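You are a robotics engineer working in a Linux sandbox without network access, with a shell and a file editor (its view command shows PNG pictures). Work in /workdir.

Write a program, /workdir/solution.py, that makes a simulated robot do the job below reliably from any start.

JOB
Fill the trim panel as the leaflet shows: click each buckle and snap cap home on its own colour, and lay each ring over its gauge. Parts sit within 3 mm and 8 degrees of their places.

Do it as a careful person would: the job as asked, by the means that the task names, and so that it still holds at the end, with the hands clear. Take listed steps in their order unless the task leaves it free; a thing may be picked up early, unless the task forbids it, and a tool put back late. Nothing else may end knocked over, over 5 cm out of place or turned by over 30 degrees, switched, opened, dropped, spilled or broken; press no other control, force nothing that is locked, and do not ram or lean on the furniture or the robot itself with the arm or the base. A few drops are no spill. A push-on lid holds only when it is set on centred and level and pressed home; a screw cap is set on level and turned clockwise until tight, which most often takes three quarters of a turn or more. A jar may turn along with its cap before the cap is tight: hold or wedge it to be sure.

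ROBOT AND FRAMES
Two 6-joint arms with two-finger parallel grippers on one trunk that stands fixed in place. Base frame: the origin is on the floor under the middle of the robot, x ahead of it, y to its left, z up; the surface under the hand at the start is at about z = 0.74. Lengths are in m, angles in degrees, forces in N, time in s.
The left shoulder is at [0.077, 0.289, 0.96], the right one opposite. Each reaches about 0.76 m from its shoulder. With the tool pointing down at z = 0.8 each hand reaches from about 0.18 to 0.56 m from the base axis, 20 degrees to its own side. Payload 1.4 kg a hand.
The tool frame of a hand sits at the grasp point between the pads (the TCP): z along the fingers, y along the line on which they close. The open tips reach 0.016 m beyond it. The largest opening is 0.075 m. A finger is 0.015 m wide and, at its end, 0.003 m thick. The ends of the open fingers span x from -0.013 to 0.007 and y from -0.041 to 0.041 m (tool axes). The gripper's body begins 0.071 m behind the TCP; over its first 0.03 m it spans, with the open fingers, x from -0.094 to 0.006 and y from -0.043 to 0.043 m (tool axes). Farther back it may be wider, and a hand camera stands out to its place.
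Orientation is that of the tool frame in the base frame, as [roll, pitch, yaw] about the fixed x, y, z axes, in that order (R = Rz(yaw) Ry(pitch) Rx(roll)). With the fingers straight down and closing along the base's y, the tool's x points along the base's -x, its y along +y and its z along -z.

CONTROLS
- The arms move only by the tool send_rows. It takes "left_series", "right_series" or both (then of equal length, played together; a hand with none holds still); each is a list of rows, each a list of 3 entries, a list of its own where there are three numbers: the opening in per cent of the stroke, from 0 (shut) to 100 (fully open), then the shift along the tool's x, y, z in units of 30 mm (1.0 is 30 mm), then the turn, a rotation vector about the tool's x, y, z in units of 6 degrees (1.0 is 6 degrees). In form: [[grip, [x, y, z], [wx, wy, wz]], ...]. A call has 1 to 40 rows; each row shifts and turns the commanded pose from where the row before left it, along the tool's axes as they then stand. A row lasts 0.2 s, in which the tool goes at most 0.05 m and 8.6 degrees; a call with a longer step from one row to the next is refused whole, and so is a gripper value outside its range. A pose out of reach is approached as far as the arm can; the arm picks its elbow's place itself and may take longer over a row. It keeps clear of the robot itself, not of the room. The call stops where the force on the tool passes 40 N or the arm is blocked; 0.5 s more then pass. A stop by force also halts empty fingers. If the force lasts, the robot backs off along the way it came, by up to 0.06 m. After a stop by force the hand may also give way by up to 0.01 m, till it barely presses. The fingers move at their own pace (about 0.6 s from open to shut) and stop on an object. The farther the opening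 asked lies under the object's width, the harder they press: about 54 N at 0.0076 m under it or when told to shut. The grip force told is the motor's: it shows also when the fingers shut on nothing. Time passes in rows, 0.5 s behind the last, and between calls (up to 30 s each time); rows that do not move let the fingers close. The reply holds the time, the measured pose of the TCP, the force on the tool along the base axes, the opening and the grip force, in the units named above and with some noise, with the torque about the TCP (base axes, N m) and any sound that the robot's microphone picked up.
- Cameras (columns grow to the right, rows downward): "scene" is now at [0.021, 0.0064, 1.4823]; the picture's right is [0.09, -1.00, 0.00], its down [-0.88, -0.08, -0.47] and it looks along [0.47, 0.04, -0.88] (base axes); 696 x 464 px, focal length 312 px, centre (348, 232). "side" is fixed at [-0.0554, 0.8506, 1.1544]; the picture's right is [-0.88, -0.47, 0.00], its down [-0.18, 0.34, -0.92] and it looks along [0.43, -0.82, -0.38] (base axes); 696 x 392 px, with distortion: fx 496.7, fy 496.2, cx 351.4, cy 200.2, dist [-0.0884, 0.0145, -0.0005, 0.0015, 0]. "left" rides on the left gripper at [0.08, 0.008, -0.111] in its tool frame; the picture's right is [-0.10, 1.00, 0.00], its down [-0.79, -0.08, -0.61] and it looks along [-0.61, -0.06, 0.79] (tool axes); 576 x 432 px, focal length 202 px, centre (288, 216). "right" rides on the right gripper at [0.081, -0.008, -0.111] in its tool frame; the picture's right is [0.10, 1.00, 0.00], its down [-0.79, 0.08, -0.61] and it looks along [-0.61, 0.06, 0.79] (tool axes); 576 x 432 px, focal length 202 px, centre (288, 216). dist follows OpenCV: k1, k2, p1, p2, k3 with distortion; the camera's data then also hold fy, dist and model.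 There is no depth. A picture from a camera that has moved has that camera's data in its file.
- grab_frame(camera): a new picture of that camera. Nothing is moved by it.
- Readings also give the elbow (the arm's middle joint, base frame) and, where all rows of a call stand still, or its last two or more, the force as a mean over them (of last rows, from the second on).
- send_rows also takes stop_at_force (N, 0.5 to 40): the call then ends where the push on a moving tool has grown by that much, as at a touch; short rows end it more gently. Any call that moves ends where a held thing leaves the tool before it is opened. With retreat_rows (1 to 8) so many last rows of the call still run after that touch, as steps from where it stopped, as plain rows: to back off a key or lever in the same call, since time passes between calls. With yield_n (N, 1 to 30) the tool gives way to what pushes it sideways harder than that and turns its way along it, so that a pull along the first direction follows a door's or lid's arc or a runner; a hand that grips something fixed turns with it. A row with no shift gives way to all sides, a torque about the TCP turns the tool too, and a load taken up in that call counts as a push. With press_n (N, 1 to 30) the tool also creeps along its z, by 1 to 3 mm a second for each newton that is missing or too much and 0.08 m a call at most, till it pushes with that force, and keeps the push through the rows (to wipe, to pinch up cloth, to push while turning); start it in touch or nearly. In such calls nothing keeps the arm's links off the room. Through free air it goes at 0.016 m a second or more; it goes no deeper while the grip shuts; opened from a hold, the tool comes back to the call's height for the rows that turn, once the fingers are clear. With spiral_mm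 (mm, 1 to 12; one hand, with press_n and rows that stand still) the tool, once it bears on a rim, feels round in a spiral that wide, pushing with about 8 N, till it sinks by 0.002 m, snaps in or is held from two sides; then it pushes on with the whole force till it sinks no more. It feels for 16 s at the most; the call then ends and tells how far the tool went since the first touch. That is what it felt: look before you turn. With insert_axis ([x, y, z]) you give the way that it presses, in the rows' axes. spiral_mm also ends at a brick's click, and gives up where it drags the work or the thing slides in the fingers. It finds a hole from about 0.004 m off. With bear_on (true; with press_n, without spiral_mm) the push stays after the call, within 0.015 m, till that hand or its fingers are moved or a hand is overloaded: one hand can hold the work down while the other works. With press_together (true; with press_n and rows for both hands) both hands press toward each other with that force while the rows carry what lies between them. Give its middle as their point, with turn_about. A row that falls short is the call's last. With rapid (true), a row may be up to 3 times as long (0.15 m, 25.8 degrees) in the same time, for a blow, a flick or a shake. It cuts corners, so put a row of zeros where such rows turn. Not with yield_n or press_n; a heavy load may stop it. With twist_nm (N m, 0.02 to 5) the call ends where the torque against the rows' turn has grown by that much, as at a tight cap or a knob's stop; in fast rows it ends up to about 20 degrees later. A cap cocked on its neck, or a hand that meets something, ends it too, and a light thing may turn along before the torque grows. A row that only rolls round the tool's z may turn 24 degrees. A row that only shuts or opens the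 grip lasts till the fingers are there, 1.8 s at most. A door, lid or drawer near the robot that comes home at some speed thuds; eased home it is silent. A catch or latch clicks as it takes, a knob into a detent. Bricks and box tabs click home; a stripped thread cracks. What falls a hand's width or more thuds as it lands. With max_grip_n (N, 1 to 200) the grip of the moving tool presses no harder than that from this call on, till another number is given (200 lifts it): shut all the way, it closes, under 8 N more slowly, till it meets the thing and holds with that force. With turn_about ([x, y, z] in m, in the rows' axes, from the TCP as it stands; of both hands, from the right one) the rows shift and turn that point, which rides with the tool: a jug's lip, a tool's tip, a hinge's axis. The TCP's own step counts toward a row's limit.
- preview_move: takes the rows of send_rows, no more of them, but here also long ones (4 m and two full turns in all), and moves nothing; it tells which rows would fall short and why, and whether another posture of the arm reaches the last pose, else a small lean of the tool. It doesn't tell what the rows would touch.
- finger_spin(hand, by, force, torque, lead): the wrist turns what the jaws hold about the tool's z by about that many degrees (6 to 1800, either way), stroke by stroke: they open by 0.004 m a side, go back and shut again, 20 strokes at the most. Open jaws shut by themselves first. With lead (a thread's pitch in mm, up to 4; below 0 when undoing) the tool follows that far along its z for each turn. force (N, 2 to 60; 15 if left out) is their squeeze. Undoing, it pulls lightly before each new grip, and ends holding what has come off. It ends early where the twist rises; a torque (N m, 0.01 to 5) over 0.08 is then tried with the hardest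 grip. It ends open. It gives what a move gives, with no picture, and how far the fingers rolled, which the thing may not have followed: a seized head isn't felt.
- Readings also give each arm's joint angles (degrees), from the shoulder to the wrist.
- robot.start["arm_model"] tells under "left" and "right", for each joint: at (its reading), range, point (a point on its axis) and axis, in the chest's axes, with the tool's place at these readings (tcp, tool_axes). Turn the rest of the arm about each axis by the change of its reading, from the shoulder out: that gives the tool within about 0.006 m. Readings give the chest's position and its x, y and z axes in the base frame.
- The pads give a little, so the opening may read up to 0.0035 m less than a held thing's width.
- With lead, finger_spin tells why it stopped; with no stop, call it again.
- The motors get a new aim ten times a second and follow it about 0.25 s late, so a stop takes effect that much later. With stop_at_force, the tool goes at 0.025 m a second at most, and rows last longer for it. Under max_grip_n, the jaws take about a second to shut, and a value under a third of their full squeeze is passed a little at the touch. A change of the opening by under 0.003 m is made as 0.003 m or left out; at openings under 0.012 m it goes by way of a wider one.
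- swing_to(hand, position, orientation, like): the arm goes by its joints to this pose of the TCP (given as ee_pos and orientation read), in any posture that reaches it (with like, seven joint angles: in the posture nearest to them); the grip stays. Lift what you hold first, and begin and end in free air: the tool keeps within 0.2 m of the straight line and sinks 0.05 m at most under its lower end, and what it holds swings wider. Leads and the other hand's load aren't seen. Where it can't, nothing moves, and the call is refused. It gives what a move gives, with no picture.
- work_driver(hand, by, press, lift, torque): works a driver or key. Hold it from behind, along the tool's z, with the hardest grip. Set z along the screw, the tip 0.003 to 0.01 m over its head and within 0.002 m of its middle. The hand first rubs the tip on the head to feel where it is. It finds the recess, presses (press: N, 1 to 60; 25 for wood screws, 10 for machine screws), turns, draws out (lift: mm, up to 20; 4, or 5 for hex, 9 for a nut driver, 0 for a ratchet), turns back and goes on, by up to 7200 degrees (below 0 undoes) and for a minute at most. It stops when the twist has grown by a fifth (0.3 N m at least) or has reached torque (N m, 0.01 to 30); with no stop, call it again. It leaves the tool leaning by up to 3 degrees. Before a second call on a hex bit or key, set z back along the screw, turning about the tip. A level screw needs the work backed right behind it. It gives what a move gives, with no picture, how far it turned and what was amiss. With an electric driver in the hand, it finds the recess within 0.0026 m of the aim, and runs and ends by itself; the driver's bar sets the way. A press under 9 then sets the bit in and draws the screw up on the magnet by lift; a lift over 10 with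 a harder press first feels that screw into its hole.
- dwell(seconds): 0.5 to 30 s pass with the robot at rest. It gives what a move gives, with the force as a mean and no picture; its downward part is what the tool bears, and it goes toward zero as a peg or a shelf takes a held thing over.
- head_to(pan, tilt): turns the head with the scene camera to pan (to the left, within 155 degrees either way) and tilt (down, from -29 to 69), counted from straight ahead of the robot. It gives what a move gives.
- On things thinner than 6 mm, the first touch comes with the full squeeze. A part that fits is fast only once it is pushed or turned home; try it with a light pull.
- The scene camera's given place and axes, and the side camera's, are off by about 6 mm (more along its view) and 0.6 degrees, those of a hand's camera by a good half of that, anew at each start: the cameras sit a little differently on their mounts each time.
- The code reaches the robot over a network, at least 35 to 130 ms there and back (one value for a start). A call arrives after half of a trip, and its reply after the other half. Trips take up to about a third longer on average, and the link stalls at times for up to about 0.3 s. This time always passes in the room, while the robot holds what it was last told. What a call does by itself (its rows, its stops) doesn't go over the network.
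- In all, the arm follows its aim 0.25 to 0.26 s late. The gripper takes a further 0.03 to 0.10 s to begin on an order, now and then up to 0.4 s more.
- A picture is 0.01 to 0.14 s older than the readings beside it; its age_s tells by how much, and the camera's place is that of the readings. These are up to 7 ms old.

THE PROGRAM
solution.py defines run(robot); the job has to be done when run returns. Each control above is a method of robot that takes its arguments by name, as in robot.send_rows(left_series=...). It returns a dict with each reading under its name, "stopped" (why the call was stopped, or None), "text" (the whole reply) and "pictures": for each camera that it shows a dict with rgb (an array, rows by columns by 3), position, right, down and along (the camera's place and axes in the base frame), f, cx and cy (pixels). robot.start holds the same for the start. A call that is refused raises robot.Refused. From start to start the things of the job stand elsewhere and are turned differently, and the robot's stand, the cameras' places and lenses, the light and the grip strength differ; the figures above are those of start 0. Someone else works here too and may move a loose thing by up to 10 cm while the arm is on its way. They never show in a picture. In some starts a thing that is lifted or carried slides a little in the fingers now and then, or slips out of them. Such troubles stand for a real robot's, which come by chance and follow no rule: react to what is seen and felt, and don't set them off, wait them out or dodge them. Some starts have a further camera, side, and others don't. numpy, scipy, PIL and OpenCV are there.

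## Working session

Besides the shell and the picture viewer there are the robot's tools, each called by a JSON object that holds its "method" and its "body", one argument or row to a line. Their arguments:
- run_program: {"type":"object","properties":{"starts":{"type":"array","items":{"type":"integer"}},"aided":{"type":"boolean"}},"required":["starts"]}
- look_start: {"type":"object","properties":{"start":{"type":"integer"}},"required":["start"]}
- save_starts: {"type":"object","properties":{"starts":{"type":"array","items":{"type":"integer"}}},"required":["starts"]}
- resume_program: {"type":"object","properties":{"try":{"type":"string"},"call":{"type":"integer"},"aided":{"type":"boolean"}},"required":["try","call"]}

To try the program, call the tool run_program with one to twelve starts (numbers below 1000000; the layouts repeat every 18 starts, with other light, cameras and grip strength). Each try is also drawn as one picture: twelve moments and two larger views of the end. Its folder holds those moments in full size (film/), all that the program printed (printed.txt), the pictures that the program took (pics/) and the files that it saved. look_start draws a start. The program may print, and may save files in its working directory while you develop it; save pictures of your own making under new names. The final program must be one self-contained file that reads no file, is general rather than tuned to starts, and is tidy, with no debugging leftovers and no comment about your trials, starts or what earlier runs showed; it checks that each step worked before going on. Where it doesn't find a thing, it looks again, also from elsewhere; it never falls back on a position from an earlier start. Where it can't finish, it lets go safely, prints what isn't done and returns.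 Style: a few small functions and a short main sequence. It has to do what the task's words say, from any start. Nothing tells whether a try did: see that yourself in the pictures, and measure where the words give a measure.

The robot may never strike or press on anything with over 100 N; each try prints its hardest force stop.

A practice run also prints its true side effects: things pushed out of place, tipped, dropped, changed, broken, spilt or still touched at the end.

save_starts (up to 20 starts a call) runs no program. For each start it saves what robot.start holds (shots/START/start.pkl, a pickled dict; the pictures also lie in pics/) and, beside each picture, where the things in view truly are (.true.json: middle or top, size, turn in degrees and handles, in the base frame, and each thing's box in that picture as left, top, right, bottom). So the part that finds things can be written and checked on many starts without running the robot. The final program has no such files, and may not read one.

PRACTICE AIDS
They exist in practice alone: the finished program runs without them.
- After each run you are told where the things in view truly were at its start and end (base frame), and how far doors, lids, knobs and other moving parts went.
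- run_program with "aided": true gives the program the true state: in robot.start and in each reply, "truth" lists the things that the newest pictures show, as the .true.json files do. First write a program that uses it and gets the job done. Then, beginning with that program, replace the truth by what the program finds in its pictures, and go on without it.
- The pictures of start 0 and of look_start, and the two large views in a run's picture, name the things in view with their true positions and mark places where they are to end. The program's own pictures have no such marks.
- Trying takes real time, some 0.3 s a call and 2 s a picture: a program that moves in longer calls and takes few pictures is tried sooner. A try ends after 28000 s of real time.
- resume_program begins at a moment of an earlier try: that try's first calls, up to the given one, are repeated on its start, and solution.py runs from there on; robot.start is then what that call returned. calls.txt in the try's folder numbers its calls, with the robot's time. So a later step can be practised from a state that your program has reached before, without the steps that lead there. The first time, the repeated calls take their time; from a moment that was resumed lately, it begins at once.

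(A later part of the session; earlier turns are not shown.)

```bash
cd /workdir; cat src/c_vision.py
```

```text
# ---------------------------------------------------------------- seeing

def sample(image, uv, quality=cv2.INTER_CUBIC):
    return cv2.remap(image, uv.astype(np.float32), None, quality, borderMode=cv2.BORDER_REPLICATE)


def camera_pose(picture):
    u, _, v = np.linalg.svd(np.array([picture["right"], picture["down"], picture["along"]]).T)
    T = shift(*1000 * np.array(picture["position"]))
    T[:3, :3] = u @ v
    return T


class View:
    """A picture, balanced on the table's green, with its camera's pose and the pixels that don't count."""

    def __init__(self, picture, pose):
        image = picture["rgb"].astype(np.float32)
        r, g, b = np.moveaxis(image, -1, 0)
        table = (g > 1.1 * r) & (g > 1.04 * b) & (g > 70) & (b > 0.9 * r)
        self.gain = PAINT["table"] / (np.median(image[table], axis=0) if table.mean() > 0.01 else 1.3 * PAINT["table"])
        self.image = image * self.gain
        self.f, self.centre, self.pose = picture["f"], np.array([picture["cx"], picture["cy"]]) - 0.5, pose
        self.hidden = np.pad(np.zeros(np.subtract(g.shape, 8), np.uint8), 4, constant_values=1)

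    def pixels(self, points):
        return self.f * points[..., :2] / np.maximum(points[..., 2:], 5) + self.centre

    def hide(self, points, margin=2):
        """Leave out what lies behind these points of the camera's frame."""
        hull = cv2.convexHull(np.round(self.pixels(points.reshape(-1, 3))).astype(np.int32))
        cv2.fillConvexPoly(self.hidden, hull, 1)
        cv2.polylines(self.hidden, [hull], True, 1, 2 * margin)

    def shows(self, uv):
        return sample(self.hidden, uv, cv2.INTER_NEAREST) == 0


def silhouette(view, model, T):
    """For a model at T before the camera: its edge points, their pixels, and the outward normals in the picture."""
    places, along, outward, _ = model
    seen = apply(T, places)
    across = np.cross(seen[:, 0], along @ T[:3, :3].T)
    across *= np.where((across * (outward @ T[:3, :3].T)).sum(1) > 0, 1, -1)[:, None]
    points = places[np.arange(len(seen)), np.einsum("nkj,nj->nk", seen, across).argmax(1)]
    return points, view.pixels(apply(T, points)), across[:, :2] / norm(across[:, :2], axis=1, keepdims=True)


def contrast(view, model):
    """For each edge, the mix of colours that rises from its outside to its inside. Shade on the table is left out."""
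    inside, outside = np.minimum(model[3], 255 * view.gain).transpose(1, 0, 2)
    green = PAINT["table"] / norm(PAINT["table"])
    on_table = (model[3][:, 1] == PAINT["table"]).all(1, keepdims=True)
    step = inside - outside - on_table * np.outer((inside - outside) @ green, green)
    size = norm(step, axis=1, keepdims=True) + 1
    return step / size * np.clip(35 / size, 1, 2.5)


def rise(change, colour_step):
    """How strongly a change of colour speaks for an edge; a change of another kind than expected counts less."""
    return np.maximum((change * colour_step).sum(-1), 0.3 * norm(change, axis=-1))


def find_edges(view, uv, normal, colour_step, span):
    """How far along its normal each edge shows, within span pixels, and how much to trust it."""
    reach = np.arange(-span - 0.5, span + 0.51, 0.25)
    line = uv[:, None] + normal[:, None] * reach[:, None]
    colours = sum(sample(view.image, line + k * normal[:, None, ::-1] * (-1, 1)) for k in (-1, 0, 1)) / 3
    slope = rise(cv2.GaussianBlur(colours[:, :-4] - colours[:, 4:], (7, 1), 1.3), colour_step[:, None])
    before, peak, after, reach = slope[:, :-2], slope[:, 1:-1], slope[:, 2:], reach[3:-3]
    worth = np.where((peak >= before) & (peak >= after), peak, 0) * np.exp(-0.5 * (reach / span) ** 2)
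    best = np.arange(len(uv)), worth.argmax(1)
    offset = reach[best[1]] + 0.125 * (before - after)[best] / np.minimum((before + after - 2 * peak)[best], -1e-3)
    visible = view.shows(line[:, [0, len(reach) // 2, -1]]).all(1)
    return offset, np.clip((worth[best] - 3) / 12, 0, 1) * visible, visible


def hunt(view, model, T, cov):
    """Rough poses: of many drawn round T, a few different ones whose edges show best."""
    soft, draw = cv2.GaussianBlur(view.image, (0, 0), 1.5), np.random.default_rng(0)
    points, _, normal = silhouette(view, model, T)
    step, root, best = contrast(view, model), np.linalg.cholesky(cov + 1e-6 * np.eye(6)), np.zeros((1, 6))
    for spread, count in ((1.3, 1500), (0.35, 800), (0.12, 400)):
        drawn = np.vstack([best, best[draw.integers(len(best), size=count)] + spread * draw.normal(size=(count, 6))])
        moves = (drawn @ root.T)[:, None]
        uv = view.pixels(apply(T, points + moves[..., :3] + np.cross(np.radians(moves[..., 3:]), points)))
        change = sample(soft, uv - 1.5 * normal, cv2.INTER_LINEAR) - sample(soft, uv + 1.5 * normal, cv2.INTER_LINEAR)
        score = ((np.minimum(rise(change, step), 15) + np.clip((change * step).sum(-1), -5, 5)) * view.shows(uv)).sum(1)
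        score, chosen = score - 2 * (drawn ** 2).sum(1), []
        for _ in range(4):
            chosen.append(score.argmax())
            score[abs(uv - uv[chosen[-1]]).mean((1, 2)) < 2] = -1e6
        best = drawn[chosen]
    return [T @ twist(root @ d) for d in best]


def refine(view, model, pose, T, prior):
    """Draw the pose onto the nearest edges, holding it near T with the weight prior."""
    for span in (4, 4, 3, 2.5, 2, 2):
        points, uv, normal = silhouette(view, model, pose)
        offset, trust, visible = find_edges(view, uv, normal, contrast(view, model), span)
        seen = apply(pose, points)
        depth = np.maximum(seen[:, 2:], 5)
        slope = view.f / depth * np.c_[normal, -(normal * seen[:, :2] / depth).sum(1)] @ pose[:3, :3]
        J, astray, move = np.c_[slope, np.radians(np.cross(points, slope))], untwist(inv(T) @ pose), np.zeros(6)
        for _ in range(4):
            weight = trust / (1 + ((offset - J @ move) / (span / 4)) ** 2) / 0.6 ** 2
            told = J.T @ (J * weight[:, None])
            move = solve(told + prior, J.T @ (weight * offset) - prior @ astray)
        pose = pose @ twist(move)
    agree = (abs(offset - J @ move) < 0.8) & (trust > 0.1)
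    share = agree.sum() / max(visible.sum(), 0.25 * len(uv))
    return share - 0.004 * astray @ prior @ astray, (pose, told, share)


def align(view, model, T, cov):
    """Lay a model, expected at T before the camera, on the picture's edges. cov is the doubt about T in its own axes.
    Gives the pose, what the picture tells about it (as inverse covariance) and the share of edges that agree."""
    prior = inv(cov + 1e-6 * np.eye(6))
    fits = [refine(view, model, T, T, prior)]
    if fits[0][0] < 0.85:
        fits += [refine(view, model, pose, T, prior) for pose in hunt(view, model, T, cov)]
    return max(fits, key=lambda fit: fit[0])[1]


class Map:
    """A view laid flat on a level plane, with the rows along x and the columns along y."""

    def __init__(self, view, region, z, step):
        self.step, white = step, 255 * view.gain
        self.x, self.y = np.meshgrid(np.arange(*region[:2], step), np.arange(*region[2:], step), indexing="ij")
        uv = view.pixels(apply(inv(view.pose), np.dstack([self.x, self.y, np.full(self.x.shape, z)])))
        self.shown, self.image = view.shows(uv), sample(view.image, uv)
        tones, near = tone(self.image), dict.fromkeys(SHADES, 0)
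        for name, colour in LOOKS:
            near[name] += 1 / (((tones - tone(np.minimum(colour, white))[:, None, None]) ** 2).sum(0) + 0.003) ** 2
        total = sum(near.values())
        self.like = {name: (n / total * self.shown).astype(np.float32) for name, n in near.items()}

    def ridges(self, paint):
        """How much thin wires of this paint stand out, from -1 to 1."""
        level = self.image @ np.float32(dict(gold=(0.5, 0.5, -1), silver=(0.3, 0, 0.7), black=(-0.6, -0.3, -0.6))[paint])
        return np.tanh((level - cv2.GaussianBlur(level, (0, 0), 7 / self.step)) / 45) * self.shown

    def stencil(self, lines, yaw, solid=True):
        """How much of each pixel these shapes cover, and weights for a window round them."""
        size = int((max(norm(line, axis=1).max() for line in lines) + 12) / self.step)
        shape = np.zeros((8 * size + 4, 8 * size + 4), np.uint8)
        corners = [np.round(4 * (line @ spin(z=yaw)[:2, :2].T / self.step + size) + 1.5)[:, ::-1].astype(np.int32)
                   for line in lines]
        cv2.fillPoly(shape, corners, 1) if solid else cv2.polylines(shape, corners, True, 1, int(18 / self.step))
        window = cv2.distanceTransform(1 - shape, cv2.DIST_L2, 3) * self.step / 4 < 11
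        shape, window = (cv2.resize(mask.astype(np.float32), None, fx=0.25, fy=0.25, interpolation=cv2.INTER_AREA)
                         for mask in (shape, window))
        return cv2.GaussianBlur(shape, (0, 0), 1.2 / self.step), window / window.sum()

    def peaks(self, scores, yaws, count):
        """The highest of these scores, well apart, each with its level pose."""
        best, found = np.max(scores, axis=0), []
        for _ in range(count):
            at = np.unravel_index(best.argmax(), best.shape)
            yaw = yaws[np.argmax([score[at] for score in scores])]
            found.append((best[at], shift(self.x[at], self.y[at]) @ spin(z=yaw)))
            best[np.hypot(self.x - self.x[at], self.y - self.y[at]) < 20] = -1
        return found

    def matches(self, part, avoid, on_panel):
        """The places on the panel, or off it, that look most like the part, apart from the places to avoid."""
        allowed = self.shown & ((depth_in_panel(self.x, self.y) > -3) == on_panel)
        for x, y, reach in avoid:
            allowed &= np.hypot(self.x - x, self.y - y) > reach
        ground = self.like["table"] + self.like["tray"] + self.like["panel"] * on_panel + ~self.shown
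        solid, yaws = not isinstance(part, Ring), np.arange(0, part.period - 5, 10.0)
        clue = self.like[part.paint] if solid else self.ridges(part.paint)
        setting = np.minimum(cv2.GaussianBlur(ground, (0, 0), 20 / self.step) + 0.5, 1 - 0.3 * on_panel) * allowed
        return self.peaks([correlation(clue, *self.stencil([part.outline, *part.holes], yaw, solid)) * setting for yaw in yaws],
                          yaws, 2)


def correlation(image, shape, window):
    shape = shape - (shape * window).sum()
    spread = cv2.filter2D(image ** 2, -1, window) - cv2.filter2D(image, -1, window) ** 2
    return cv2.filter2D(image, -1, shape * window) / np.sqrt((spread + 0.05) * (shape ** 2 * window).sum())


def tone(rgb):
    """Colour as two hues and a brightness that counts less, as shade changes it."""
    r, g, b = np.moveaxis(np.log(np.maximum(rgb, 0) + 20), -1, 0)
    return np.stack([r - g, (r + g) / 2 - b, (r + g + b) / 7])


def doubt(*spreads):
    return np.diag(np.square(spreads, dtype=float))


def carried(cov, T):
    """The doubt about a pose A, as the doubt about A @ T."""
    J = derivative(lambda x: twist(x) @ T, np.zeros(6))
    return J @ cov @ J.T


def find_panel(picture):
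    """The panel's pose in the robot's frame from a picture of the head camera, or None."""
    view = View(picture, camera_pose(picture))
    flat = Map(view, (200, 900, -500, 500), 754, 2.5)
    gauges, yaws = [GAUGE_LINES[s] + (0, y) for s, (_, y) in GAUGES.items()], np.arange(-40, 41, 2.0)
    scores = [correlation(flat.like["orange"], *flat.stencil(gauges, yaw)) for yaw in yaws]
    row = flat.peaks(scores, yaws, 1)[0][1]
    rough = inv(view.pose) @ row @ shift(-77.5, 0, 740 - TABLE_Z)
    cov = carried(doubt(6, 6, 10, 0.6, 0.6, 0.6), rough) + doubt(3, 3, 1, 0.1, 0.1, 1)
    pose, _, share = align(view, PANEL, rough, cov)
    return view.pose @ pose if share > 0.4 else None
```

```bash
cd /workdir; cat src/d_hand.py src/e_cell.py
```

```text
# ---------------------------------------------------------------- moving

STIFFNESS = np.array([80, 80, 80, 12, 10, 10]) * 1000 * np.pi / 180
PARKED = np.array([62.0, 0, 105, 75, 0, 0])
WRIST_JOINTS = np.array([0, 0, 0, 1, 1, 1])
CARRY_Z, TOO_HARD = 38, 100


def weight_moments(q):
    """Roughly what the arm's weight asks of the shoulder, the elbow and the wrist, in N m."""
    upper, fore, _ = np.sin(np.radians(np.cumsum(q[1:4])))
    hand = apply(forward(q * (0, 1, 1, 1, 1, 1)), (-30, 0, -110))[0] - 20 - UPPER_ARM * upper - FOREARM * fore
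    return np.cumsum([0.0088 * hand, 4.95 * fore, 8.0 * upper])[::-1]


def lead(q, way):
    """How far the command must run ahead of the joints to move them this way against their friction."""
    band = np.array([0.4, 0.1 + 0.15 * abs(weight_moments(q)[0]), 0.85, 0.55, 0.55, 0.5])
    return (0, -0.05, -0.3, 0, 0, 0) + band * np.sign(way) * (abs(way) > 0.05)


class Hand:
    """One arm. It learns from its camera how its true pose differs from the readings, and works in the panel's frame.
    The state holds the base's place (3), joint offsets (6), sag (3), the camera's mount (6) and passing errors (6)."""

    def __init__(self, robot, side):
        self.robot, self.side, self.outward = robot, side, 1 if side == "left" else -1
        self.opening, self.held, self.play, self.clicked, self.adrift = 75, None, np.zeros(6), False, True
        self.read(robot.start)
        self.aim, self.base = self.q.copy(), shift(*ARM_BASE[side])
        self.given_mount = inv(self.base @ read_pose(robot.start, side)) @ camera_pose(robot.start["pictures"][side])
        self.state = np.r_[np.zeros(9), 0.04, 0.17, 0.55, np.zeros(12)]
        self.cov = doubt(10, 10, 2, 1.5, 1, 1.2, 2.5, 2.5, 2.5, .05, .1, .4, 2.5, 2.5, 4, .35, .35, .35, *[0.1] * 6)

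    def read(self, reply):
        self.reply, self.width = reply, 1000 * reply[self.side + "_width"]
        self.clicked |= any(sound in str(reply.get("heard")) for sound in ("click", "snap"))
        a, mirror = reply[self.side + "_joint angles"], -self.outward
        q = np.array([mirror * a[0], a[1], a[3] - 13.76, a[4] + 13.76, mirror * (a[5] - 90), mirror * a[6]])
        J = derivative(forward, q)[:3]
        self.q = q + J.T @ solve(J @ J.T + 4 * np.eye(3), (inv(forward(q)) @ read_pose(reply, self.side))[:3, 3])

    def errors(self, q, state):
        return state[3:9] + state[18:] + self.play + np.r_[0, state[9:12] * weight_moments(q), 0, 0]

    def pose(self, q=None, state=None):
        """Where the TCP truly is at the readings q."""
        q, state = self.q if q is None else q, self.state if state is None else state
        return shift(*state[:3]) @ self.base @ forward(q + self.errors(q, state))

    def mount(self, state=None):
        return self.given_mount @ twist((self.state if state is None else state)[12:18])

    def joints(self, T):
        """The readings at which the TCP truly is at T."""
        true = backward(inv(shift(*self.state[:3]) @ self.base) @ T)
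        return true - self.errors(true - self.errors(true, self.state), self.state)

    def bearing(self, T):
        x, y = T[:2, 3] - self.base[:2, 3]
        return np.degrees(np.arctan2(y, x))

    def distance(self, T):
        return norm(T[..., :2, 3] - self.base[:2, 3], axis=-1)

    def strain(self, T):
        """How hard it is to hold the tool at these poses, with the camera above the work and ahead of the chest,
        and the gripper's body clear of the leaflet behind the panel."""
        q, camera, front = backward(inv(self.base) @ T), T @ self.given_mount[:, 3], T[..., 0, :] @ (-94, 0, -71, 1)
        ahead = camera @ inv(self.base)[0]
        beyond = np.max([16 - q[2], q[3] - 92, abs(q[4]) - 65, abs(q[5]) - 100, 21 - camera[..., 2], 143 - ahead], axis=0)
        near = [(55 - q[2]) / 12, abs(q[4]) / 30, abs(q[5]) / 70, np.minimum(front - 125, 70) / 15, (165 - ahead) / 12]
        return (np.maximum(near, 0) ** 2).sum(0) + (beyond > 0) * (TOO_HARD + 3 * beyond)

    def vantage(self, place, turn=0, tilt=12):
        """Readings with the tool at this place, leaning by about tilt if it can."""
        tilts = np.arange(-9, 50, 3)
        poses = np.array([place @ facing(self.bearing(place) + turn, t) for t in tilts])
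        return self.joints(poses[np.argmin(self.strain(poses) + ((tilts - tilt) / 15) ** 2)])

    def height(self, q=None):
        return apply(self.pose(q), TIP)[2]

    def raised(self, q, z):
        """These readings with the shoulder turned till the fingertips are at the height z."""
        step = np.eye(6)[1]
        for _ in range(3):
            q = q + step * (z - self.height(q)) / (self.height(q + step) - self.height(q))
        return q

    def send(self, aims, rest=1, **options):
        """Command these joint angles in turn."""
        poses = [forward(q) for q in [self.aim, *aims, *[aims[-1]] * rest]]
        rows, before = rows_along(poses, self.opening / 0.75), self.q
        for i in range(0, len(rows), 40):
            self.read(self.robot.send_rows(**{self.side + "_series": rows[i:i + 40]}, **options))
            if self.reply["stopped"]:
                break
        self.aim = self.q.copy() if self.reply["stopped"] else np.array(aims[-1])
        self.adrift |= bool(self.reply["stopped"])
        self.play = np.clip(self.play - (self.q - before) * (abs(self.q - before) > 0.08), -0.1, 0.1)
        keep = np.r_[np.ones(18), np.full(6, np.exp(-norm(self.q - before) / 30))]
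        self.state, self.cov = self.state * keep, self.cov * np.outer(keep, keep) + np.diag(1 - keep ** 2) * 0.1 ** 2
        return not self.reply["stopped"]

    def anchor(self):
        """Rows count from the last command, which a stop of either arm resets. Give the arm a known one again."""
        T, self.aim, self.adrift = shift(*ARM_BASE[self.side]) @ forward(self.q), self.q.copy(), False
        angles = [np.degrees(np.arctan2(T[2, 1], T[2, 2])), -np.degrees(np.arcsin(T[2, 0])), heading(T)]
        self.read(self.robot.swing_to(hand=self.side, position=(T[:3, 3] / 1000).tolist(), orientation=[*map(float, angles)],
                                      like=self.reply[self.side + "_joint angles"]))

    def follow(self, path, rest=1):
        return self.send([q + lead(q, q - before) for before, q in zip([self.q, *path], path)], rest)

    def go(self, q, pace=6.0):
        return self.follow(steps(self.q, q, pace))

    def lift(self, z):
        return self.height() > z - 5 or self.go(self.raised(self.q, z), 2)

    def travel(self, q, z):
        """Up, across to the readings q at a safe height, and down till the fingertips are at the height z."""
        clear = max(CARRY_Z, z + 12)
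        if self.lift(CARRY_Z):
            if self.adrift:
                self.anchor()
            line = steps(self.q, self.raised(q, clear), 5)
            heights = np.linspace(self.height(), clear, len(line) + 1)[1:]
            return self.follow(list(map(self.raised, line, heights))) and self.go(self.raised(q, z), 2)

    def park(self):
        parked = PARKED * (self.outward, 1, 1, 1, 1, 1)
        if norm(self.q - parked) > 5:
            self.lift(CARRY_Z + 25)
            self.go(parked, 8)
        self.adrift = True

    def grip(self, opening):
        self.opening = opening
        return self.send([self.aim], 2)

    def holding(self):
        return self.held is not None and self.width > 10

    def landing(self, frame, goal):
        """The readings that bring this frame of the tool onto the goal by the shoulder and the wrist alone."""
        q, joints, ways = self.q.copy(), [1, 3, 4, 5], [0, 1, 2, 5]
        for _ in range(3):
            J = derivative(lambda x: self.pose(x) @ frame, q)
            q[joints] += solve(J[np.ix_(ways, joints)], untwist(inv(self.pose(q) @ frame) @ goal)[ways])
        return q

    def relax(self):
        """Aim at where the joints are, so that their friction holds them there."""
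        return self.send([self.q + lead(self.q, np.zeros(6))])

    def steer(self, frame, goal, tolerance):
        """Turn the wrist so that the shoulder alone can lower the frame onto the goal. Its joints stick, so it is
        jogged by short pulses. Tells whether it was there already."""
        for count in range(9):
            way = (self.landing(frame, goal) - self.q) * WRIST_JOINTS
            way *= abs(way) * (0, 0, 0, 4.4, 3.1, 0.6) > tolerance
            if not way.any():
                break
            rest = np.where(WRIST_JOINTS, self.q, self.aim) if count else self.q + lead(self.q, np.zeros(6))
            self.send([rest + np.sign(way) * (1.1 + 0.05 * count) + np.clip(2.6 * way, -3.3, 3.3), rest + way])
        return count == 0

    def lower(self, z):
        """Down by the shoulder till the fingertips are at the height z or rest on something."""
        for _ in range(6):
            before = self.height()
            if before < z + 0.6:
                break
            step = self.raised(self.q, z + 0.3 * max(0, before - z - 3)) - self.q
            aim = self.q + step + lead(self.q, step)
            aim[1] = max(aim[1], self.aim[1] + 0.15)
            if not self.send([aim]) or aim[1] - self.q[1] > lead(self.q, step)[1] + 0.6:
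                break

    def give(self, q, force):
        """How far the soft joints give when the fingertips push with this force."""
        J = derivative(lambda x: self.pose(x) @ shift(*TIP), q)[:3]
        return np.degrees(J.T @ self.pose(q)[:3, :3].T @ force) / STIFFNESS

    def press(self, direction, forces):
        """Push in short strokes of growing force till something clicks home. Tells whether it did."""
        for force in forces:
            if self.clicked:
                break
            q, give = self.q.copy(), self.give(self.q, force * np.array(direction))
            self.send([q + give, q + give, q + give * 3 / force])
        return self.clicked

    def slide(self, T, force):
        """Move the tool straight to the pose T, pushing with this force."""
        start = self.pose()
        path = [self.joints(between(start, T, share)) for share in np.linspace(0, 1, int(norm((T - start)[:3, 3]) / 4) + 2)]
        return self.send([q + self.give(q, force) + lead(q, (path[-1] - path[0]) / 4) for q in path])

    def look(self):
        picture = self.robot.grab_frame(camera=self.side)["pictures"][self.side]
        q = backward(inv(shift(*ARM_BASE[self.side])) @ camera_pose(picture) @ inv(self.given_mount))
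        view = View(picture, self.pose(q) @ self.mount())
        view.q = q
        return view

    def cover(self, view):
        """Leave the gripper out of a view."""
        for line in finger_lines(self.width):
            view.hide(apply(inv(self.mount()), line), 3)
        view.hidden[280:, 130:460] = 1
        return view

    def learn(self, view, model, placed, slack):
        """Lay the model, expected at placed(state) before the camera but for the doubt slack, on the picture's edges,
        and correct the state by it. Gives the model's pose before the camera and the share of edges that agree."""
        J = derivative(placed, self.state)
        pose, told, share = align(view, model, placed(self.state), J @ self.cov @ J.T + slack)
        if share > 0.55:
            state = self.state
            for _ in range(3):
                J = derivative(placed, state)
                cov = J @ self.cov @ J.T + slack
                state = self.state + self.cov @ J.T @ solve(cov + 1e-6 * np.eye(6), untwist(
                    inv(placed(state)) @ pose) + J @ (state - self.state))
            gain = self.cov @ J.T @ solve(np.eye(6) + told @ cov, told)
            self.state, self.cov = state, self.cov - gain @ J @ self.cov
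            view.pose = self.pose(view.q) @ self.mount()
        return pose, share

    def sight(self, view, model, T, slack):
        """Find a model that is expected at T in the panel's frame. Gives its pose and the share of edges that agree."""
        pose, share = self.learn(view, model, lambda state: inv(self.pose(view.q, state) @ self.mount(state)) @ T, slack)
        return view.pose @ pose, share


def steps(start, end, pace):
    count = int(max(abs((end - start) * (1.5, 1.5, 1, 0.7, 0.7, 0.7))) / pace) + 1
    return list(np.linspace(start, end, count + 1)[1:])



# ---------------------------------------------------------------- the work place

EXACT = doubt(0.1, 0.1, 0.1, 0.02, 0.02, 0.02)
TABLE = (-228, 280, -640, 640)
HEAD_POSES = (0, 58), (12, 54), (-12, 62), (-20, 52), (20, 60)


class Cell:
    """The robot, the panel and the parts."""

    def __init__(self, robot):
        self.robot, self.hands = robot, [Hand(robot, "left"), Hand(robot, "right")]
        self.parts = [*map(Tongue, SOCKETS), *map(Cap, STUDS), *map(Ring, GAUGES)]
        self.panel = self.scene = None

    def park(self, but=None):
        for hand in self.hands:
            if hand is not but:
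                hand.park()

    def survey(self, number=0):
        """Look at the table with the head camera, the arms out of the way. Tells whether the panel showed."""
        self.park()
        for pan, tilt in np.roll(HEAD_POSES, -number, axis=0).tolist():
            self.robot.head_to(pan=pan, tilt=tilt)
            picture = self.robot.grab_frame(camera="scene")["pictures"]["scene"]
            panel = find_panel(picture)
            if panel is not None:
                self.panel, self.scene = panel, View(picture, inv(panel) @ camera_pose(picture))
                return True
        return False

    def calibrate(self, hand):
        """Look at the fingers and the panel from several sides, to learn where the hand truly is."""
        hand.base = inv(level(self.panel, 740 - TABLE_Z)) @ hand.base
        for x, y, z, turn, tilt in ((-60, 60, 130, 0, 15), (-100, 0, 75, 20, 8), (20, 130, 70, -20, 38), (-120, 140, 60, 10, 0)):
            hand.go(hand.vantage(shift(x, y * hand.outward, z), turn * hand.outward, tilt))
            view = hand.look()
            hand.learn(view, finger_model(hand.width), lambda state: inv(hand.mount(state)), EXACT)
            hand.sight(hand.cover(view), PANEL, np.eye(4), EXACT)
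        hand.park()

    def look(self, hand, part):
        """A view from the hand, placed by the panel where that shows. The parts in place are left out of it."""
        view = hand.cover(hand.look())
        for other in self.parts:
            if other.done and other is not part:
                view.hide(apply(inv(view.pose) @ other.goal, other.hull), 1)
        hidden = view.hidden.copy()
        view.hide(apply(inv(view.pose) @ (part.pose if hand.held is None else hand.pose() @ hand.held), part.hull), 4)
        hand.sight(view, PANEL, np.eye(4), EXACT)
        view.hidden = hidden
        return view

    def candidates(self, view, part, region, step):
        """Poses at which the part may be in this view, with their scores, the likeliest first."""
        avoid = [(*other.goal[:2, 3], other.radius) for other in self.parts if other.done] + part.mirages
        avoid += [(x + dx, y, 20) for x, y in SOCKETS.values() for dx in (14, 36)] + [(x, y, 9) for x, y in STUDS.values()]
        found = [(score, shift(z=z) @ T) for z in part.levels
                 for score, T in Map(view, region, z + 0.6 * part.height, step).matches(part, avoid, z == 0)]
        return sorted((f for f in found if f[0] > 0.15), key=lambda f: -f[0])

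    def room(self, part, points):
        """How far these points of the table are from its edge and from all things but this part."""
        flat = Map(self.scene, TABLE, TABLE_Z, 3)
        own = np.hypot(flat.x - part.pose[0, 3], flat.y - part.pose[1, 3]) < part.radius + 12
        free = ((flat.like["table"] > 0.5) | own) & (depth_in_panel(flat.x, flat.y) < 0)
        room = 3 * cv2.distanceTransform(cv2.medianBlur(free.astype(np.uint8), 3), cv2.DIST_L2, 5)
        return sample(room, (points - TABLE[::2])[..., ::-1] / 3, cv2.INTER_LINEAR)

    def rests(self, part):
        """Poses across the table at which the part could be put down, and how cramped each is."""
        points = np.mgrid[-420:421:20, -197:100:6][::-1].transpose(1, 2, 0)
        spare = self.room(part, points) - part.radius
        cramped = (np.maximum(0, 26 - spare) / 5) ** 2 + 30 * (spare < 10) + abs(points[..., 0] + 160) / 100
        turns = [spin(z=turn) for turn in range(-90, min(91, part.period - 90), 15)]
        poses = [shift(*row[i], TABLE_Z) @ turn for row, i in zip(points, cramped.argmin(1)) for turn in turns]
        return np.array(poses), np.repeat(cramped.min(1), len(turns))


# ---------------------------------------------------------------- planning

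Move = namedtuple("Move", "cost hand grasp start end final")
RELAY_COST = 6


def holds(hand, part, places):
    """The strain of holding the part, by place, by turn that leaves it the same, and by grasp."""
    tools, widths, awkward = map(np.array, zip(*part.grasps))
    tools = places[:, None, None] @ part.alike[:, None] @ tools
    corners = np.array([[(x, side * (w / 2 + 12), 10.5, 1) for x in (-10.5, 7) for side in (-1, 1)] for w in widths])
    x, y, z = np.moveaxis(tools[..., :3, :] @ corners.transpose(0, 2, 1), -2, 0)
    on_edge = np.clip(depth_in_panel(x, y).max(-1) + 4, 0, 12) ** 2 / 2 * (places[:, None, None, 2, 3] < -4)
    return hand.strain(tools) + awkward + on_edge


def plan(cell, part):
    """The easiest next move of the part: to its goal, or to a rest from which it can be brought there better."""
    rests, cramped = cell.rests(part)
    ends, moves = np.array([part.goal, *rests]), []
    put = np.array([holds(hand, part, ends) for hand in cell.hands])
    put[:, 0] += [(max(0, np.degrees(np.arccos(-grasp.tool[2, 2])) - 34) / 4) ** 2 for grasp in part.grasps]
    least = put.min(2)
    onward = np.r_[0, (least[:, 1:] + least[:, :1]).min((0, 2)) + cramped + RELAY_COST]
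    for i, hand in enumerate(cell.hands):
        take = holds(hand, part, part.pose[None])[0]
        total = take.min(0) + least[i] + onward[:, None]
        end, k = np.unravel_index(total.argmin(), total.shape)
        too_far = take.min() > TOO_HARD and hand.distance(part.pose) > 600
        start = None if too_far else part.pose @ part.alike[take[:, k].argmin()]
        moves.append(Move(total.min(), hand, part.grasps[k], start, ends[end] @ part.alike[put[i, end, :, k].argmin()], end == 0))
    return min(moves, key=lambda move: move.cost)
```

```bash
cd /workdir; cat src/f_skills.py; cat xl.py; cat x12.py
```

```text
# ---------------------------------------------------------------- skills

def loosely(part, mm, degrees, dz=0.5):
    """The doubt about a part that lies on a known level."""
    return doubt(mm, mm, dz, 0.3, 0.3, degrees if part.period > 15 else 0.01)


def locate(cell, part):
    """Find the part with the head camera, then from nearby with a hand's. Tells whether it was found."""
    found = cell.candidates(cell.scene, part, TABLE, 2)
    if not found or len(part.mirages) > 3:
        part.mirages.clear()
        return False
    part.pose = found[0][1]
    hand, (x, y) = min(cell.hands, key=lambda hand: hand.distance(part.pose)), part.pose[:2, 3]
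    back = spin(z=hand.bearing(part.pose))[:2, 0] * max(min(50, x - hand.base[0, 3] - 240), hand.distance(part.pose) - 600)
    hand.opening = 75
    hand.travel(hand.vantage(shift(*(x, y) - back, 65)), 55)
    view, seen = cell.look(hand, part), []
    for score, T in cell.candidates(view, part, (x - 150, x + 150, y - 150, y + 150), 1.5)[:4]:
        pose, _, share = align(view, part.model, inv(view.pose) @ T, loosely(part, 4, 6, 2))
        if share > 0.72 and score + share > 1:
            seen.append((score + share, level(view.pose @ pose, T[2, 3])))
    if seen:
        part.pose = hand.sight(view, part.model, max(seen, key=lambda s: s[0])[1], loosely(part, 3, 3))[0]
    else:
        part.mirages.append((x, y, 15))
    return bool(seen)


def reach(cell, hand, part, tool):
    """Bring the tool over its place on the part, by sight. Tells whether the part is still there."""
    z = min(part.levels, key=lambda z: abs(z - part.pose[2, 3]))
    if not hand.travel(hand.joints(part.pose @ tool), z + part.height + 9):
        return False
    for _ in range(3):
        part.pose, share = hand.sight(cell.look(hand, part), part.model, level(part.pose, z), loosely(part, 3, 3))
        if share < 0.6 or hand.steer(inv(tool), part.pose, 1.0):
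            break
    return share >= 0.6


def pick(cell, hand, part, grasp):
    """Take the part. Tells whether it is in the hand."""
    hand.opening = grasp.width + 15
    if not reach(cell, hand, part, grasp.tool):
        return False
    hand.lower(max(part.pose[2, 3] + part.tip, TABLE_Z))
    hand.steer(inv(grasp.tool), part.pose, 1.0)
    hand.grip(0)
    astray = untwist(inv(grasp.tool) @ inv(part.pose) @ hand.pose())
    hand.held = twist(astray * (-1, 0, -1, 0, -1, 0)) @ inv(grasp.tool)
    if abs(hand.width - grasp.width + 1.5) > 3.5:
        let_go(hand, part)
    return hand.held is not None


def let_go(hand, part):
    hand.relax()
    hand.grip(max(hand.width + 14, 35))
    part.pose, hand.held = hand.pose() @ hand.held, None
    hand.lift(CARRY_Z)


def drag(cell, hand, part):
    """Draw a part that lies too far for a grasp nearer with the fingertips: leaning sideways, the hand reaches farther."""
    def fingertips(place):
        lean = spin(z=hand.bearing(place)) @ shift(3, 0, part.height) @ facing(0, 57) @ spin(z=90 * hand.outward)
        return shift(*place[:3, 3]) @ lean @ shift(*-np.array(TIP))

    hand.opening = 0
    if reach(cell, hand, part, inv(part.pose) @ fingertips(part.pose)):
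        ways = np.concatenate([arc(length) for length in (30, 50, 80, 120)])
        lines = part.pose[:2, 3] + ways[:, None] * np.linspace(0, 1, 13)[:, None]
        room = cell.room(part, lines)
        tight = np.maximum(0, np.minimum(room[:, :1] + np.arange(13), part.radius + 10) - room).max(1)
        far = np.maximum(norm(lines[:, -1] - hand.base[:2, 3], axis=1), 640)
        end = shift(*lines[np.argmin(far + 8 * tight + 0.03 * norm(ways, axis=1)), -1], part.pose[2, 3])
        hand.lower(part.pose[2, 3] + 2)
        hand.slide(shift(z=hand.height() - end[2, 3] - part.height) @ fingertips(end), (0, 0, -3))
    hand.lift(CARRY_Z)


def put_down(cell, hand, part, rest=None):
    """Set the part on the table: at this rest, or else at the easiest one."""
    if rest is None:
        rests, cramped = cell.rests(part)
        rests = rests[:, None] @ part.alike
        cost = hand.strain(rests @ inv(hand.held)) + cramped[:, None] + norm(rests - hand.pose(), axis=(2, 3)) / 100
        rest = rests[np.unravel_index(cost.argmin(), cost.shape)]
    for _ in range(2):
        if hand.holding() and hand.travel(hand.joints(rest @ inv(hand.held)), TABLE_Z + 14):
            hand.steer(hand.held, rest, 2.5)
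            hand.lower(TABLE_Z - 6)
            break
    let_go(hand, part)


def line_up(cell, hand, part, goal, z, tolerance):
    """Carry the part to z above the goal and line it up, by sight. Tells whether it is still in the hand."""
    taken = hand.held
    if not hand.travel(hand.joints(goal @ inv(taken)), goal[2, 3] + part.tip + z):
        return False
    for _ in range(5):
        slack = doubt(2.5, 1, 1, 1, 3, 4 if part.period > 15 else 0.01)
        pose, _, share = align(cell.look(hand, part), part.model, inv(hand.mount()) @ taken, slack)
        hand.held = hand.mount() @ pose if share > 0.5 else taken
        if not hand.holding() or hand.steer(hand.held, goal, tolerance):
            break
    return hand.holding()


def off_goal(hand, goal):
    return untwist(inv(goal) @ hand.pose() @ hand.held)


def click_buckle(cell, hand, part, goal):
    """Set the tongue down before its socket, slide it in and push it home."""
    start = goal @ shift(x=-32)
    if not line_up(cell, hand, part, start, 9, 0.6):
        return False
    hand.lower(hand.height(hand.landing(hand.held, start)))
    hand.steer(hand.held, start, 0.6)
    for x in (-14, 2):
        hand.slide(goal @ shift(x=x) @ inv(hand.held), (0.5, 0, -1.5))
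    if all(abs(off_goal(hand, goal)[:3] + (1, 0, 0)) < (4, 2.5, 2.5)):
        hand.press((1, 0, -0.08), (20, 25, 30, 35))
    if not hand.clicked:
        hand.slide(start @ inv(hand.held), (-1, 0, 0))
    return hand.clicked


def snap_cap(cell, hand, part, goal):
    """Set the cap on its stud and push it home."""
    if not line_up(cell, hand, part, goal @ shift(z=4), 7, 0.4):
        return False
    hand.lower(goal[2, 3])
    return hand.press((0, 0, -1), (12, 19, 25, 31) if off_goal(hand, goal)[2] < 3.3 else (5,))


def lay_ring(cell, hand, part, goal):
    """Lower the ring over its gauge till the fingertips are on the panel."""
    if not line_up(cell, hand, part, goal @ shift(z=2.5), 10, 0.4):
        return False
    hand.lower(-3)
    return hand.height() < 2.5


def lies_home(cell, hand, part):
    """Whether the ring is seen flat round its gauge."""
    view = cell.look(hand, part)
    pose, _, share = align(view, part.model, inv(view.pose) @ part.goal, doubt(3, 3, 0.5, 3, 3, 4))
    off = untwist(inv(part.goal) @ view.pose @ pose)
    return share > 0.5 and norm(off[:2]) < 2.8 and norm(off[3:5]) < 5 and (abs(off[5]) < 7.5 or part.period == 15)


# ---------------------------------------------------------------- the job

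FITTING = {Tongue: click_buckle, Cap: snap_cap, Ring: lay_ring}


def fit(cell, hand, part, goal):
    """Put the held part in its place and let go of it there."""
    hand.clicked = False
    for _ in range(3):
        if hand.holding() and FITTING[type(part)](cell, hand, part, goal):
            let_go(hand, part)
            part.done = not isinstance(part, Ring) or lies_home(cell, hand, part)
            return


def advance(cell, part):
    """Bring the part one move nearer to its place, and leave the hand empty."""
    move = plan(cell, part)
    hand = move.hand
    cell.park(but=hand)
    if move.start is None:
        return drag(cell, hand, part)
    part.pose = move.start
    if pick(cell, hand, part, move.grasp) and move.final:
        fit(cell, hand, part, move.end)
    if hand.held is not None:
        put_down(cell, hand, part, None if move.final else move.end)


def work_on(cell, part, tries):
    for number in range(tries):
        if not part.done and cell.survey(number // 2) and locate(cell, part):
            advance(cell, part)


def run(robot):
    cell = Cell(robot)
    if cell.survey():
        for hand in cell.hands:
            cell.calibrate(hand)
        for kind in (Tongue, Cap, Ring):
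            for tries in (6, 10):
                for part in cell.parts:
                    if isinstance(part, kind):
                        work_on(cell, part, tries)
    cell.park()
    missing = [part.name for part in cell.parts if not part.done]
    print("Not done: " + ", ".join(missing) if missing else "All parts are in their places.")

import pickle,time,copy,os
np.set_printoptions(precision=1,suppress=True,linewidth=200)
LOG=[]; MOVES=[]; CELL=[None]
def note(*a): print('   ',*[('%.2f'%x if isinstance(x,float) else x) for x in a])
_look=Hand.look; _send=Hand.send; _learn=Hand.learn
TC='blue red white green black yellow'.split(); CC='yellow green red black blue'.split()
def look(self,tag=None):
    pic={}
    grab=self.robot.grab_frame
    class R:
        def grab_frame(s,**k): r=grab(**k); pic.update(r['pictures'][k['camera']]); pic['truth']=r.get('truth'); return r
    robot=self.robot; self.robot=R(); v=_look(self); self.robot=robot
    LOG.append(dict(pic=pic,side=self.side,q=v.q,pose=v.pose,mount=self.mount(),width=self.width,tag=tag,state=self.state,cov=self.cov,base=self.base,given=self.given_mount,aim=self.aim,qr=self.q,held=self.held,play=self.play,fits=[],aligns=[],call=robot.n))
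    v.log=LOG[-1]; return v
def send(self,aims,*a,**k):
    q0=self.q; r=_send(self,aims,*a,**k); MOVES.append(dict(side=self.side,aim=np.array(aims[-1]),q0=q0,q=self.q,n=len(aims),reply={k:v for k,v in self.reply.items() if k not in('pictures','truth')},pose=self.pose(),nlog=len(LOG),call=self.robot.n))
    if not r: note('STOPPED',self.robot.n,self.reply['stopped'][:110])
    if 'out of reach' in self.reply['text']: note('SHORT',self.robot.n,[l for l in self.reply['text'].split('\n') if 'out of reach' in l][0][55:150])
    h=self.reply.get('heard')
    if h and 'snap' not in str(h): note('HEARD',h)
    return r
def learn(self,view,model,*a,**k):
    b=self.pose(); pose,share=_learn(self,view,model,*a,**k); view.log['fits'].append((model is PANEL,pose,share,untwist(inv(b)@self.pose()))); view.log['pose']=view.pose; return pose,share
Hand.look=look; Hand.send=send; Hand.learn=learn
_align=align
def align(view,model,T,cov,*a,**k):
    r=_align(view,model,T,cov,*a,**k)
    if hasattr(view,'log') and model is not PANEL: view.log['aligns'].append((T,cov,r[0],r[2]))
    return r
def force(h): return np.array(h.reply.get(h.side+'_mean force',h.reply[h.side+'_wrist_force']))
class Counting:
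    def __init__(s,robot): s.r=robot; s.start=robot.start; s.Refused=robot.Refused; s.n=0
    def __getattr__(s,k):
        f=getattr(s.r,k)
        def call(**a): s.n+=1; return f(**a)
        return call
def checkpoint(cell,label,**more):
    r=cell.robot; sc=cell.scene
    hands=[{**h.__dict__,'robot':None,'reply':{k:v for k,v in h.reply.items() if k!='pictures'}} for h in cell.hands]
    st=dict(panel=cell.panel,scene={**sc.__dict__,'image':sc.image.astype(np.float16)},hands=hands,parts=[dict(pose=p.pose,done=p.done,mirages=p.mirages) for p in cell.parts],more=more)
    pickle.dump(st,open('ck%04d.pkl'%r.n,'wb'))
def restore(robot,run,n):
    st=pickle.load(open('/workdir/runs/%s/ck%04d.pkl'%(run,n),'rb')); cell=Cell.__new__(Cell); cell.panel=st['panel']; cell.robot=robot; robot.n=n
    cell.scene=View.__new__(View); cell.scene.__dict__.update(st['scene']); cell.scene.image=cell.scene.image.astype(np.float32); cell.hands=[Hand.__new__(Hand) for _ in 'lr']
    for h,d in zip(cell.hands,st['hands']): h.__dict__.update(d); h.robot=robot
    cell.parts=[*map(Tongue, SOCKETS), *map(Cap, STUDS), *map(Ring, GAUGES)]
    for p,d in zip(cell.parts,st['parts']): p.__dict__.update(d)
    return cell
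def shares(n0): return ' '.join('%d:%s/%s'%(i,'%d'%(100*LOG[i]['fits'][0][2]) if LOG[i]['fits'] else '',','.join('%d'%(100*a[3]) for a in LOG[i]['aligns'])) for i in range(n0,len(LOG)))
def flat(T): return np.r_[T[:3,3],heading(T)]
def tiltof(T): return np.degrees(np.arccos(-T[2,2]))
def truth(cell,part,P):
    ts=[t for t in (LOG[-1]['pic']['truth'] or []) if part.name.split()[1][:3] in t['name']]
    if not ts: return ''
    t=min(ts,key=lambda x:norm(1000*np.array(x['centre'])[:2]-(cell.panel@P)[:2,3])); return 'T%s y%s t%s'%([round(1000*c) for c in t['centre']],t['yaw'],t['tilt'])
def wrap(name,after,before=None):
    f=globals()[name]
    def g(*a,**k):
        n0=len(LOG); b=before(*a) if before else None; r=f(*a,**k); after(r,n0,b,*a); return r
    globals()[name]=g
_cand=Cell.candidates; SCORES=[]
def cand(self,*a): r=_cand(self,*a); SCORES.append('/'.join('%d'%(100*s) for s,_ in r[:3])); return r
Cell.candidates=cand
def _b(cell,part): checkpoint(cell,part.name); print('==',part.name,'call',cell.robot.n)
wrap('locate',lambda r,n0,b,cell,part: note('locate',r,flat(part.pose) if part.pose is not None else None,shares(n0),*SCORES[-2:]),_b)
wrap('plan',lambda m,n0,b,cell,part: note('plan',m.hand.side,'cost %.0f tilt %.0f'%(m.cost,tiltof(m.grasp.tool)),'DRAG' if m.start is None else 'final' if m.final else flat(m.end)))
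wrap('pick',lambda r,n0,b,cell,hand,part,grasp: note('pick',r,'w %.1f/%.1f'%(hand.width,grasp.width),untwist(grasp.tool@hand.held) if r else '',shares(n0)))
wrap('line_up',lambda r,n0,b,cell,hand,part,goal,z,tol: note('lined',r,'w %.1f'%hand.width,'slip',untwist(inv(b)@hand.held),'aim',untwist(inv(goal)@hand.pose(hand.raised(hand.q,hand.height(hand.landing(hand.held,goal))))@hand.held),shares(n0),truth(cell,part,goal)),lambda cell,hand,*a:hand.held)
wrap('off_goal',lambda r,n0,b,hand,goal: note('off',r,'tip %.1f'%hand.height()))
wrap('lay_ring',lambda r,n0,b,cell,hand,part,goal: (note('laid',r),off_goal(hand,goal)))
wrap('lies_home',lambda r,n0,b,cell,hand,part: note('home',r,untwist(inv(part.goal)@LOG[-1]['pose']@LOG[-1]['aligns'][-1][2]),shares(n0),truth(cell,part,part.goal)))
wrap('drag',lambda r,n0,b,cell,hand,part: note('dragged from',flat(part.pose),shares(n0)))
wrap('put_down',lambda r,n0,b,cell,hand,part,*a: note('put',flat(part.pose)))
FITTING[Ring]=lay_ring
_press=Hand.press
def press(self,*a):
    n=self.robot.n; r=_press(self,*a); note('press',r,self.robot.n-n); return r
Hand.press=press
_run=run
def logged(f,robot):
    robot=Counting(robot)
    try: f(robot)
    finally: pickle.dump((None,LOG,MOVES),open('log.pkl','wb'))
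def run(robot): logged(_run,robot)
def restore_call(robot,run,n):
    cks=sorted(int(f[2:6]) for f in os.listdir('/workdir/runs/'+run) if f.startswith('ck')); cell=restore(robot,run,max(c for c in cks if c<=n)); robot.n=n
    _,L,M=pickle.load(open('/workdir/runs/%s/log.pkl'%run,'rb'))
    for h in cell.hands:
        ms=[m for m in M if m['call']<=n and m['side']==h.side]; ls=[l for l in L if l['call']<=n and l['side']==h.side]
        l=ls[-1]; h.state,h.cov,h.play,h.aim=l['state'],l['cov'],l['play'],ms[-1]['aim']; h.read(ms[-1]['reply'])
        if l['held'] is not None and h.width<60 and l is [x for x in L if x['call']<=n][-1]: h.held=l['mount']@l['aligns'][-1][2]; h.opening=0; h.adrift=False
    return cell
def sway_slide(h,T,force,step,sway,period):
    start=h.pose(); path=[h.joints(between(start,T,s)) for s in np.linspace(0,1,int(norm((T-start)[:3,3])/step)+2)]
    way=path[-1]-path[0]
    return h.send([q+h.give(q,np.add(force,(0,sway*np.sin(2*np.pi*(i+.5)/period)*h.outward,0)))+lead(q,way/4) for i,q in enumerate(path)])
VAR={'W0':(4,0,4,1,-.5,0),'W1':(4,0,4,1,0,-1.5),'W2':(4,2,4,1.5,-.5,0),'W3':(3,2.2,4,1,-.5,-2.5),'W4':(2,2.2,4,1,0,-1),'W5':(7,0,4,1,-.5,-1)}
def trial(cell,hand,part,goal):
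    for bias in (0,-1.7,1.7):
      for name,(step,sway,period,fx,fz,pitch) in VAR.items():
        g=goal@shift(y=bias); start=g@shift(x=-32)@spin(y=pitch)
        if not _line_up(cell,hand,part,start,9,0.6): return False
        hand.lower(hand.height(hand.landing(hand.held,start))); hand.steer(hand.held,start,0.6)
        o=lambda: untwist(inv(goal)@hand.pose()@hand.held); a=o()
        sway_slide(hand,g@shift(x=-6)@spin(y=pitch/2)@inv(hand.held),(fx,0,fz),step,sway,period); b=o()
        open('trials.txt','a').write(' '.join(map(str,[name,bias,hand.side,'tilt %.0f'%tiltof(hand.pose()),a[[0,1,2,4]],b[[0,1,2,4]]]))+'\n')
        hand.slide(goal@shift(x=-32)@inv(hand.held),(-.5,0,0))
        if o()[0]>-27: hand.slide(goal@shift(x=-34)@inv(hand.held),(-1.5,0,0))
    raise StopIteration
_line_up=line_up.__closure__[[c.cell_contents.__name__ if callable(c.cell_contents) else '' for c in line_up.__closure__].index('line_up')].cell_contents
FITTING[Tongue]=trial
def job(robot):
    cell=Cell(robot); cell.survey()
    for hand in cell.hands: cell.calibrate(hand)
    y=cell.panel[1,3]; x=cell.panel[0,3]
    part=cell.parts[(5 if cell.robot.start['left_ee_pos'][0]*1e4%2<1 else 2) if x>570 else 1 if x>500 else 0]
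    try: work_on(cell,part,4)
    except StopIteration: pass
import builtins
def print(*a,**k): builtins.print(*a,file=open('out.txt','a'))
def run(robot): logged(job,robot)
```

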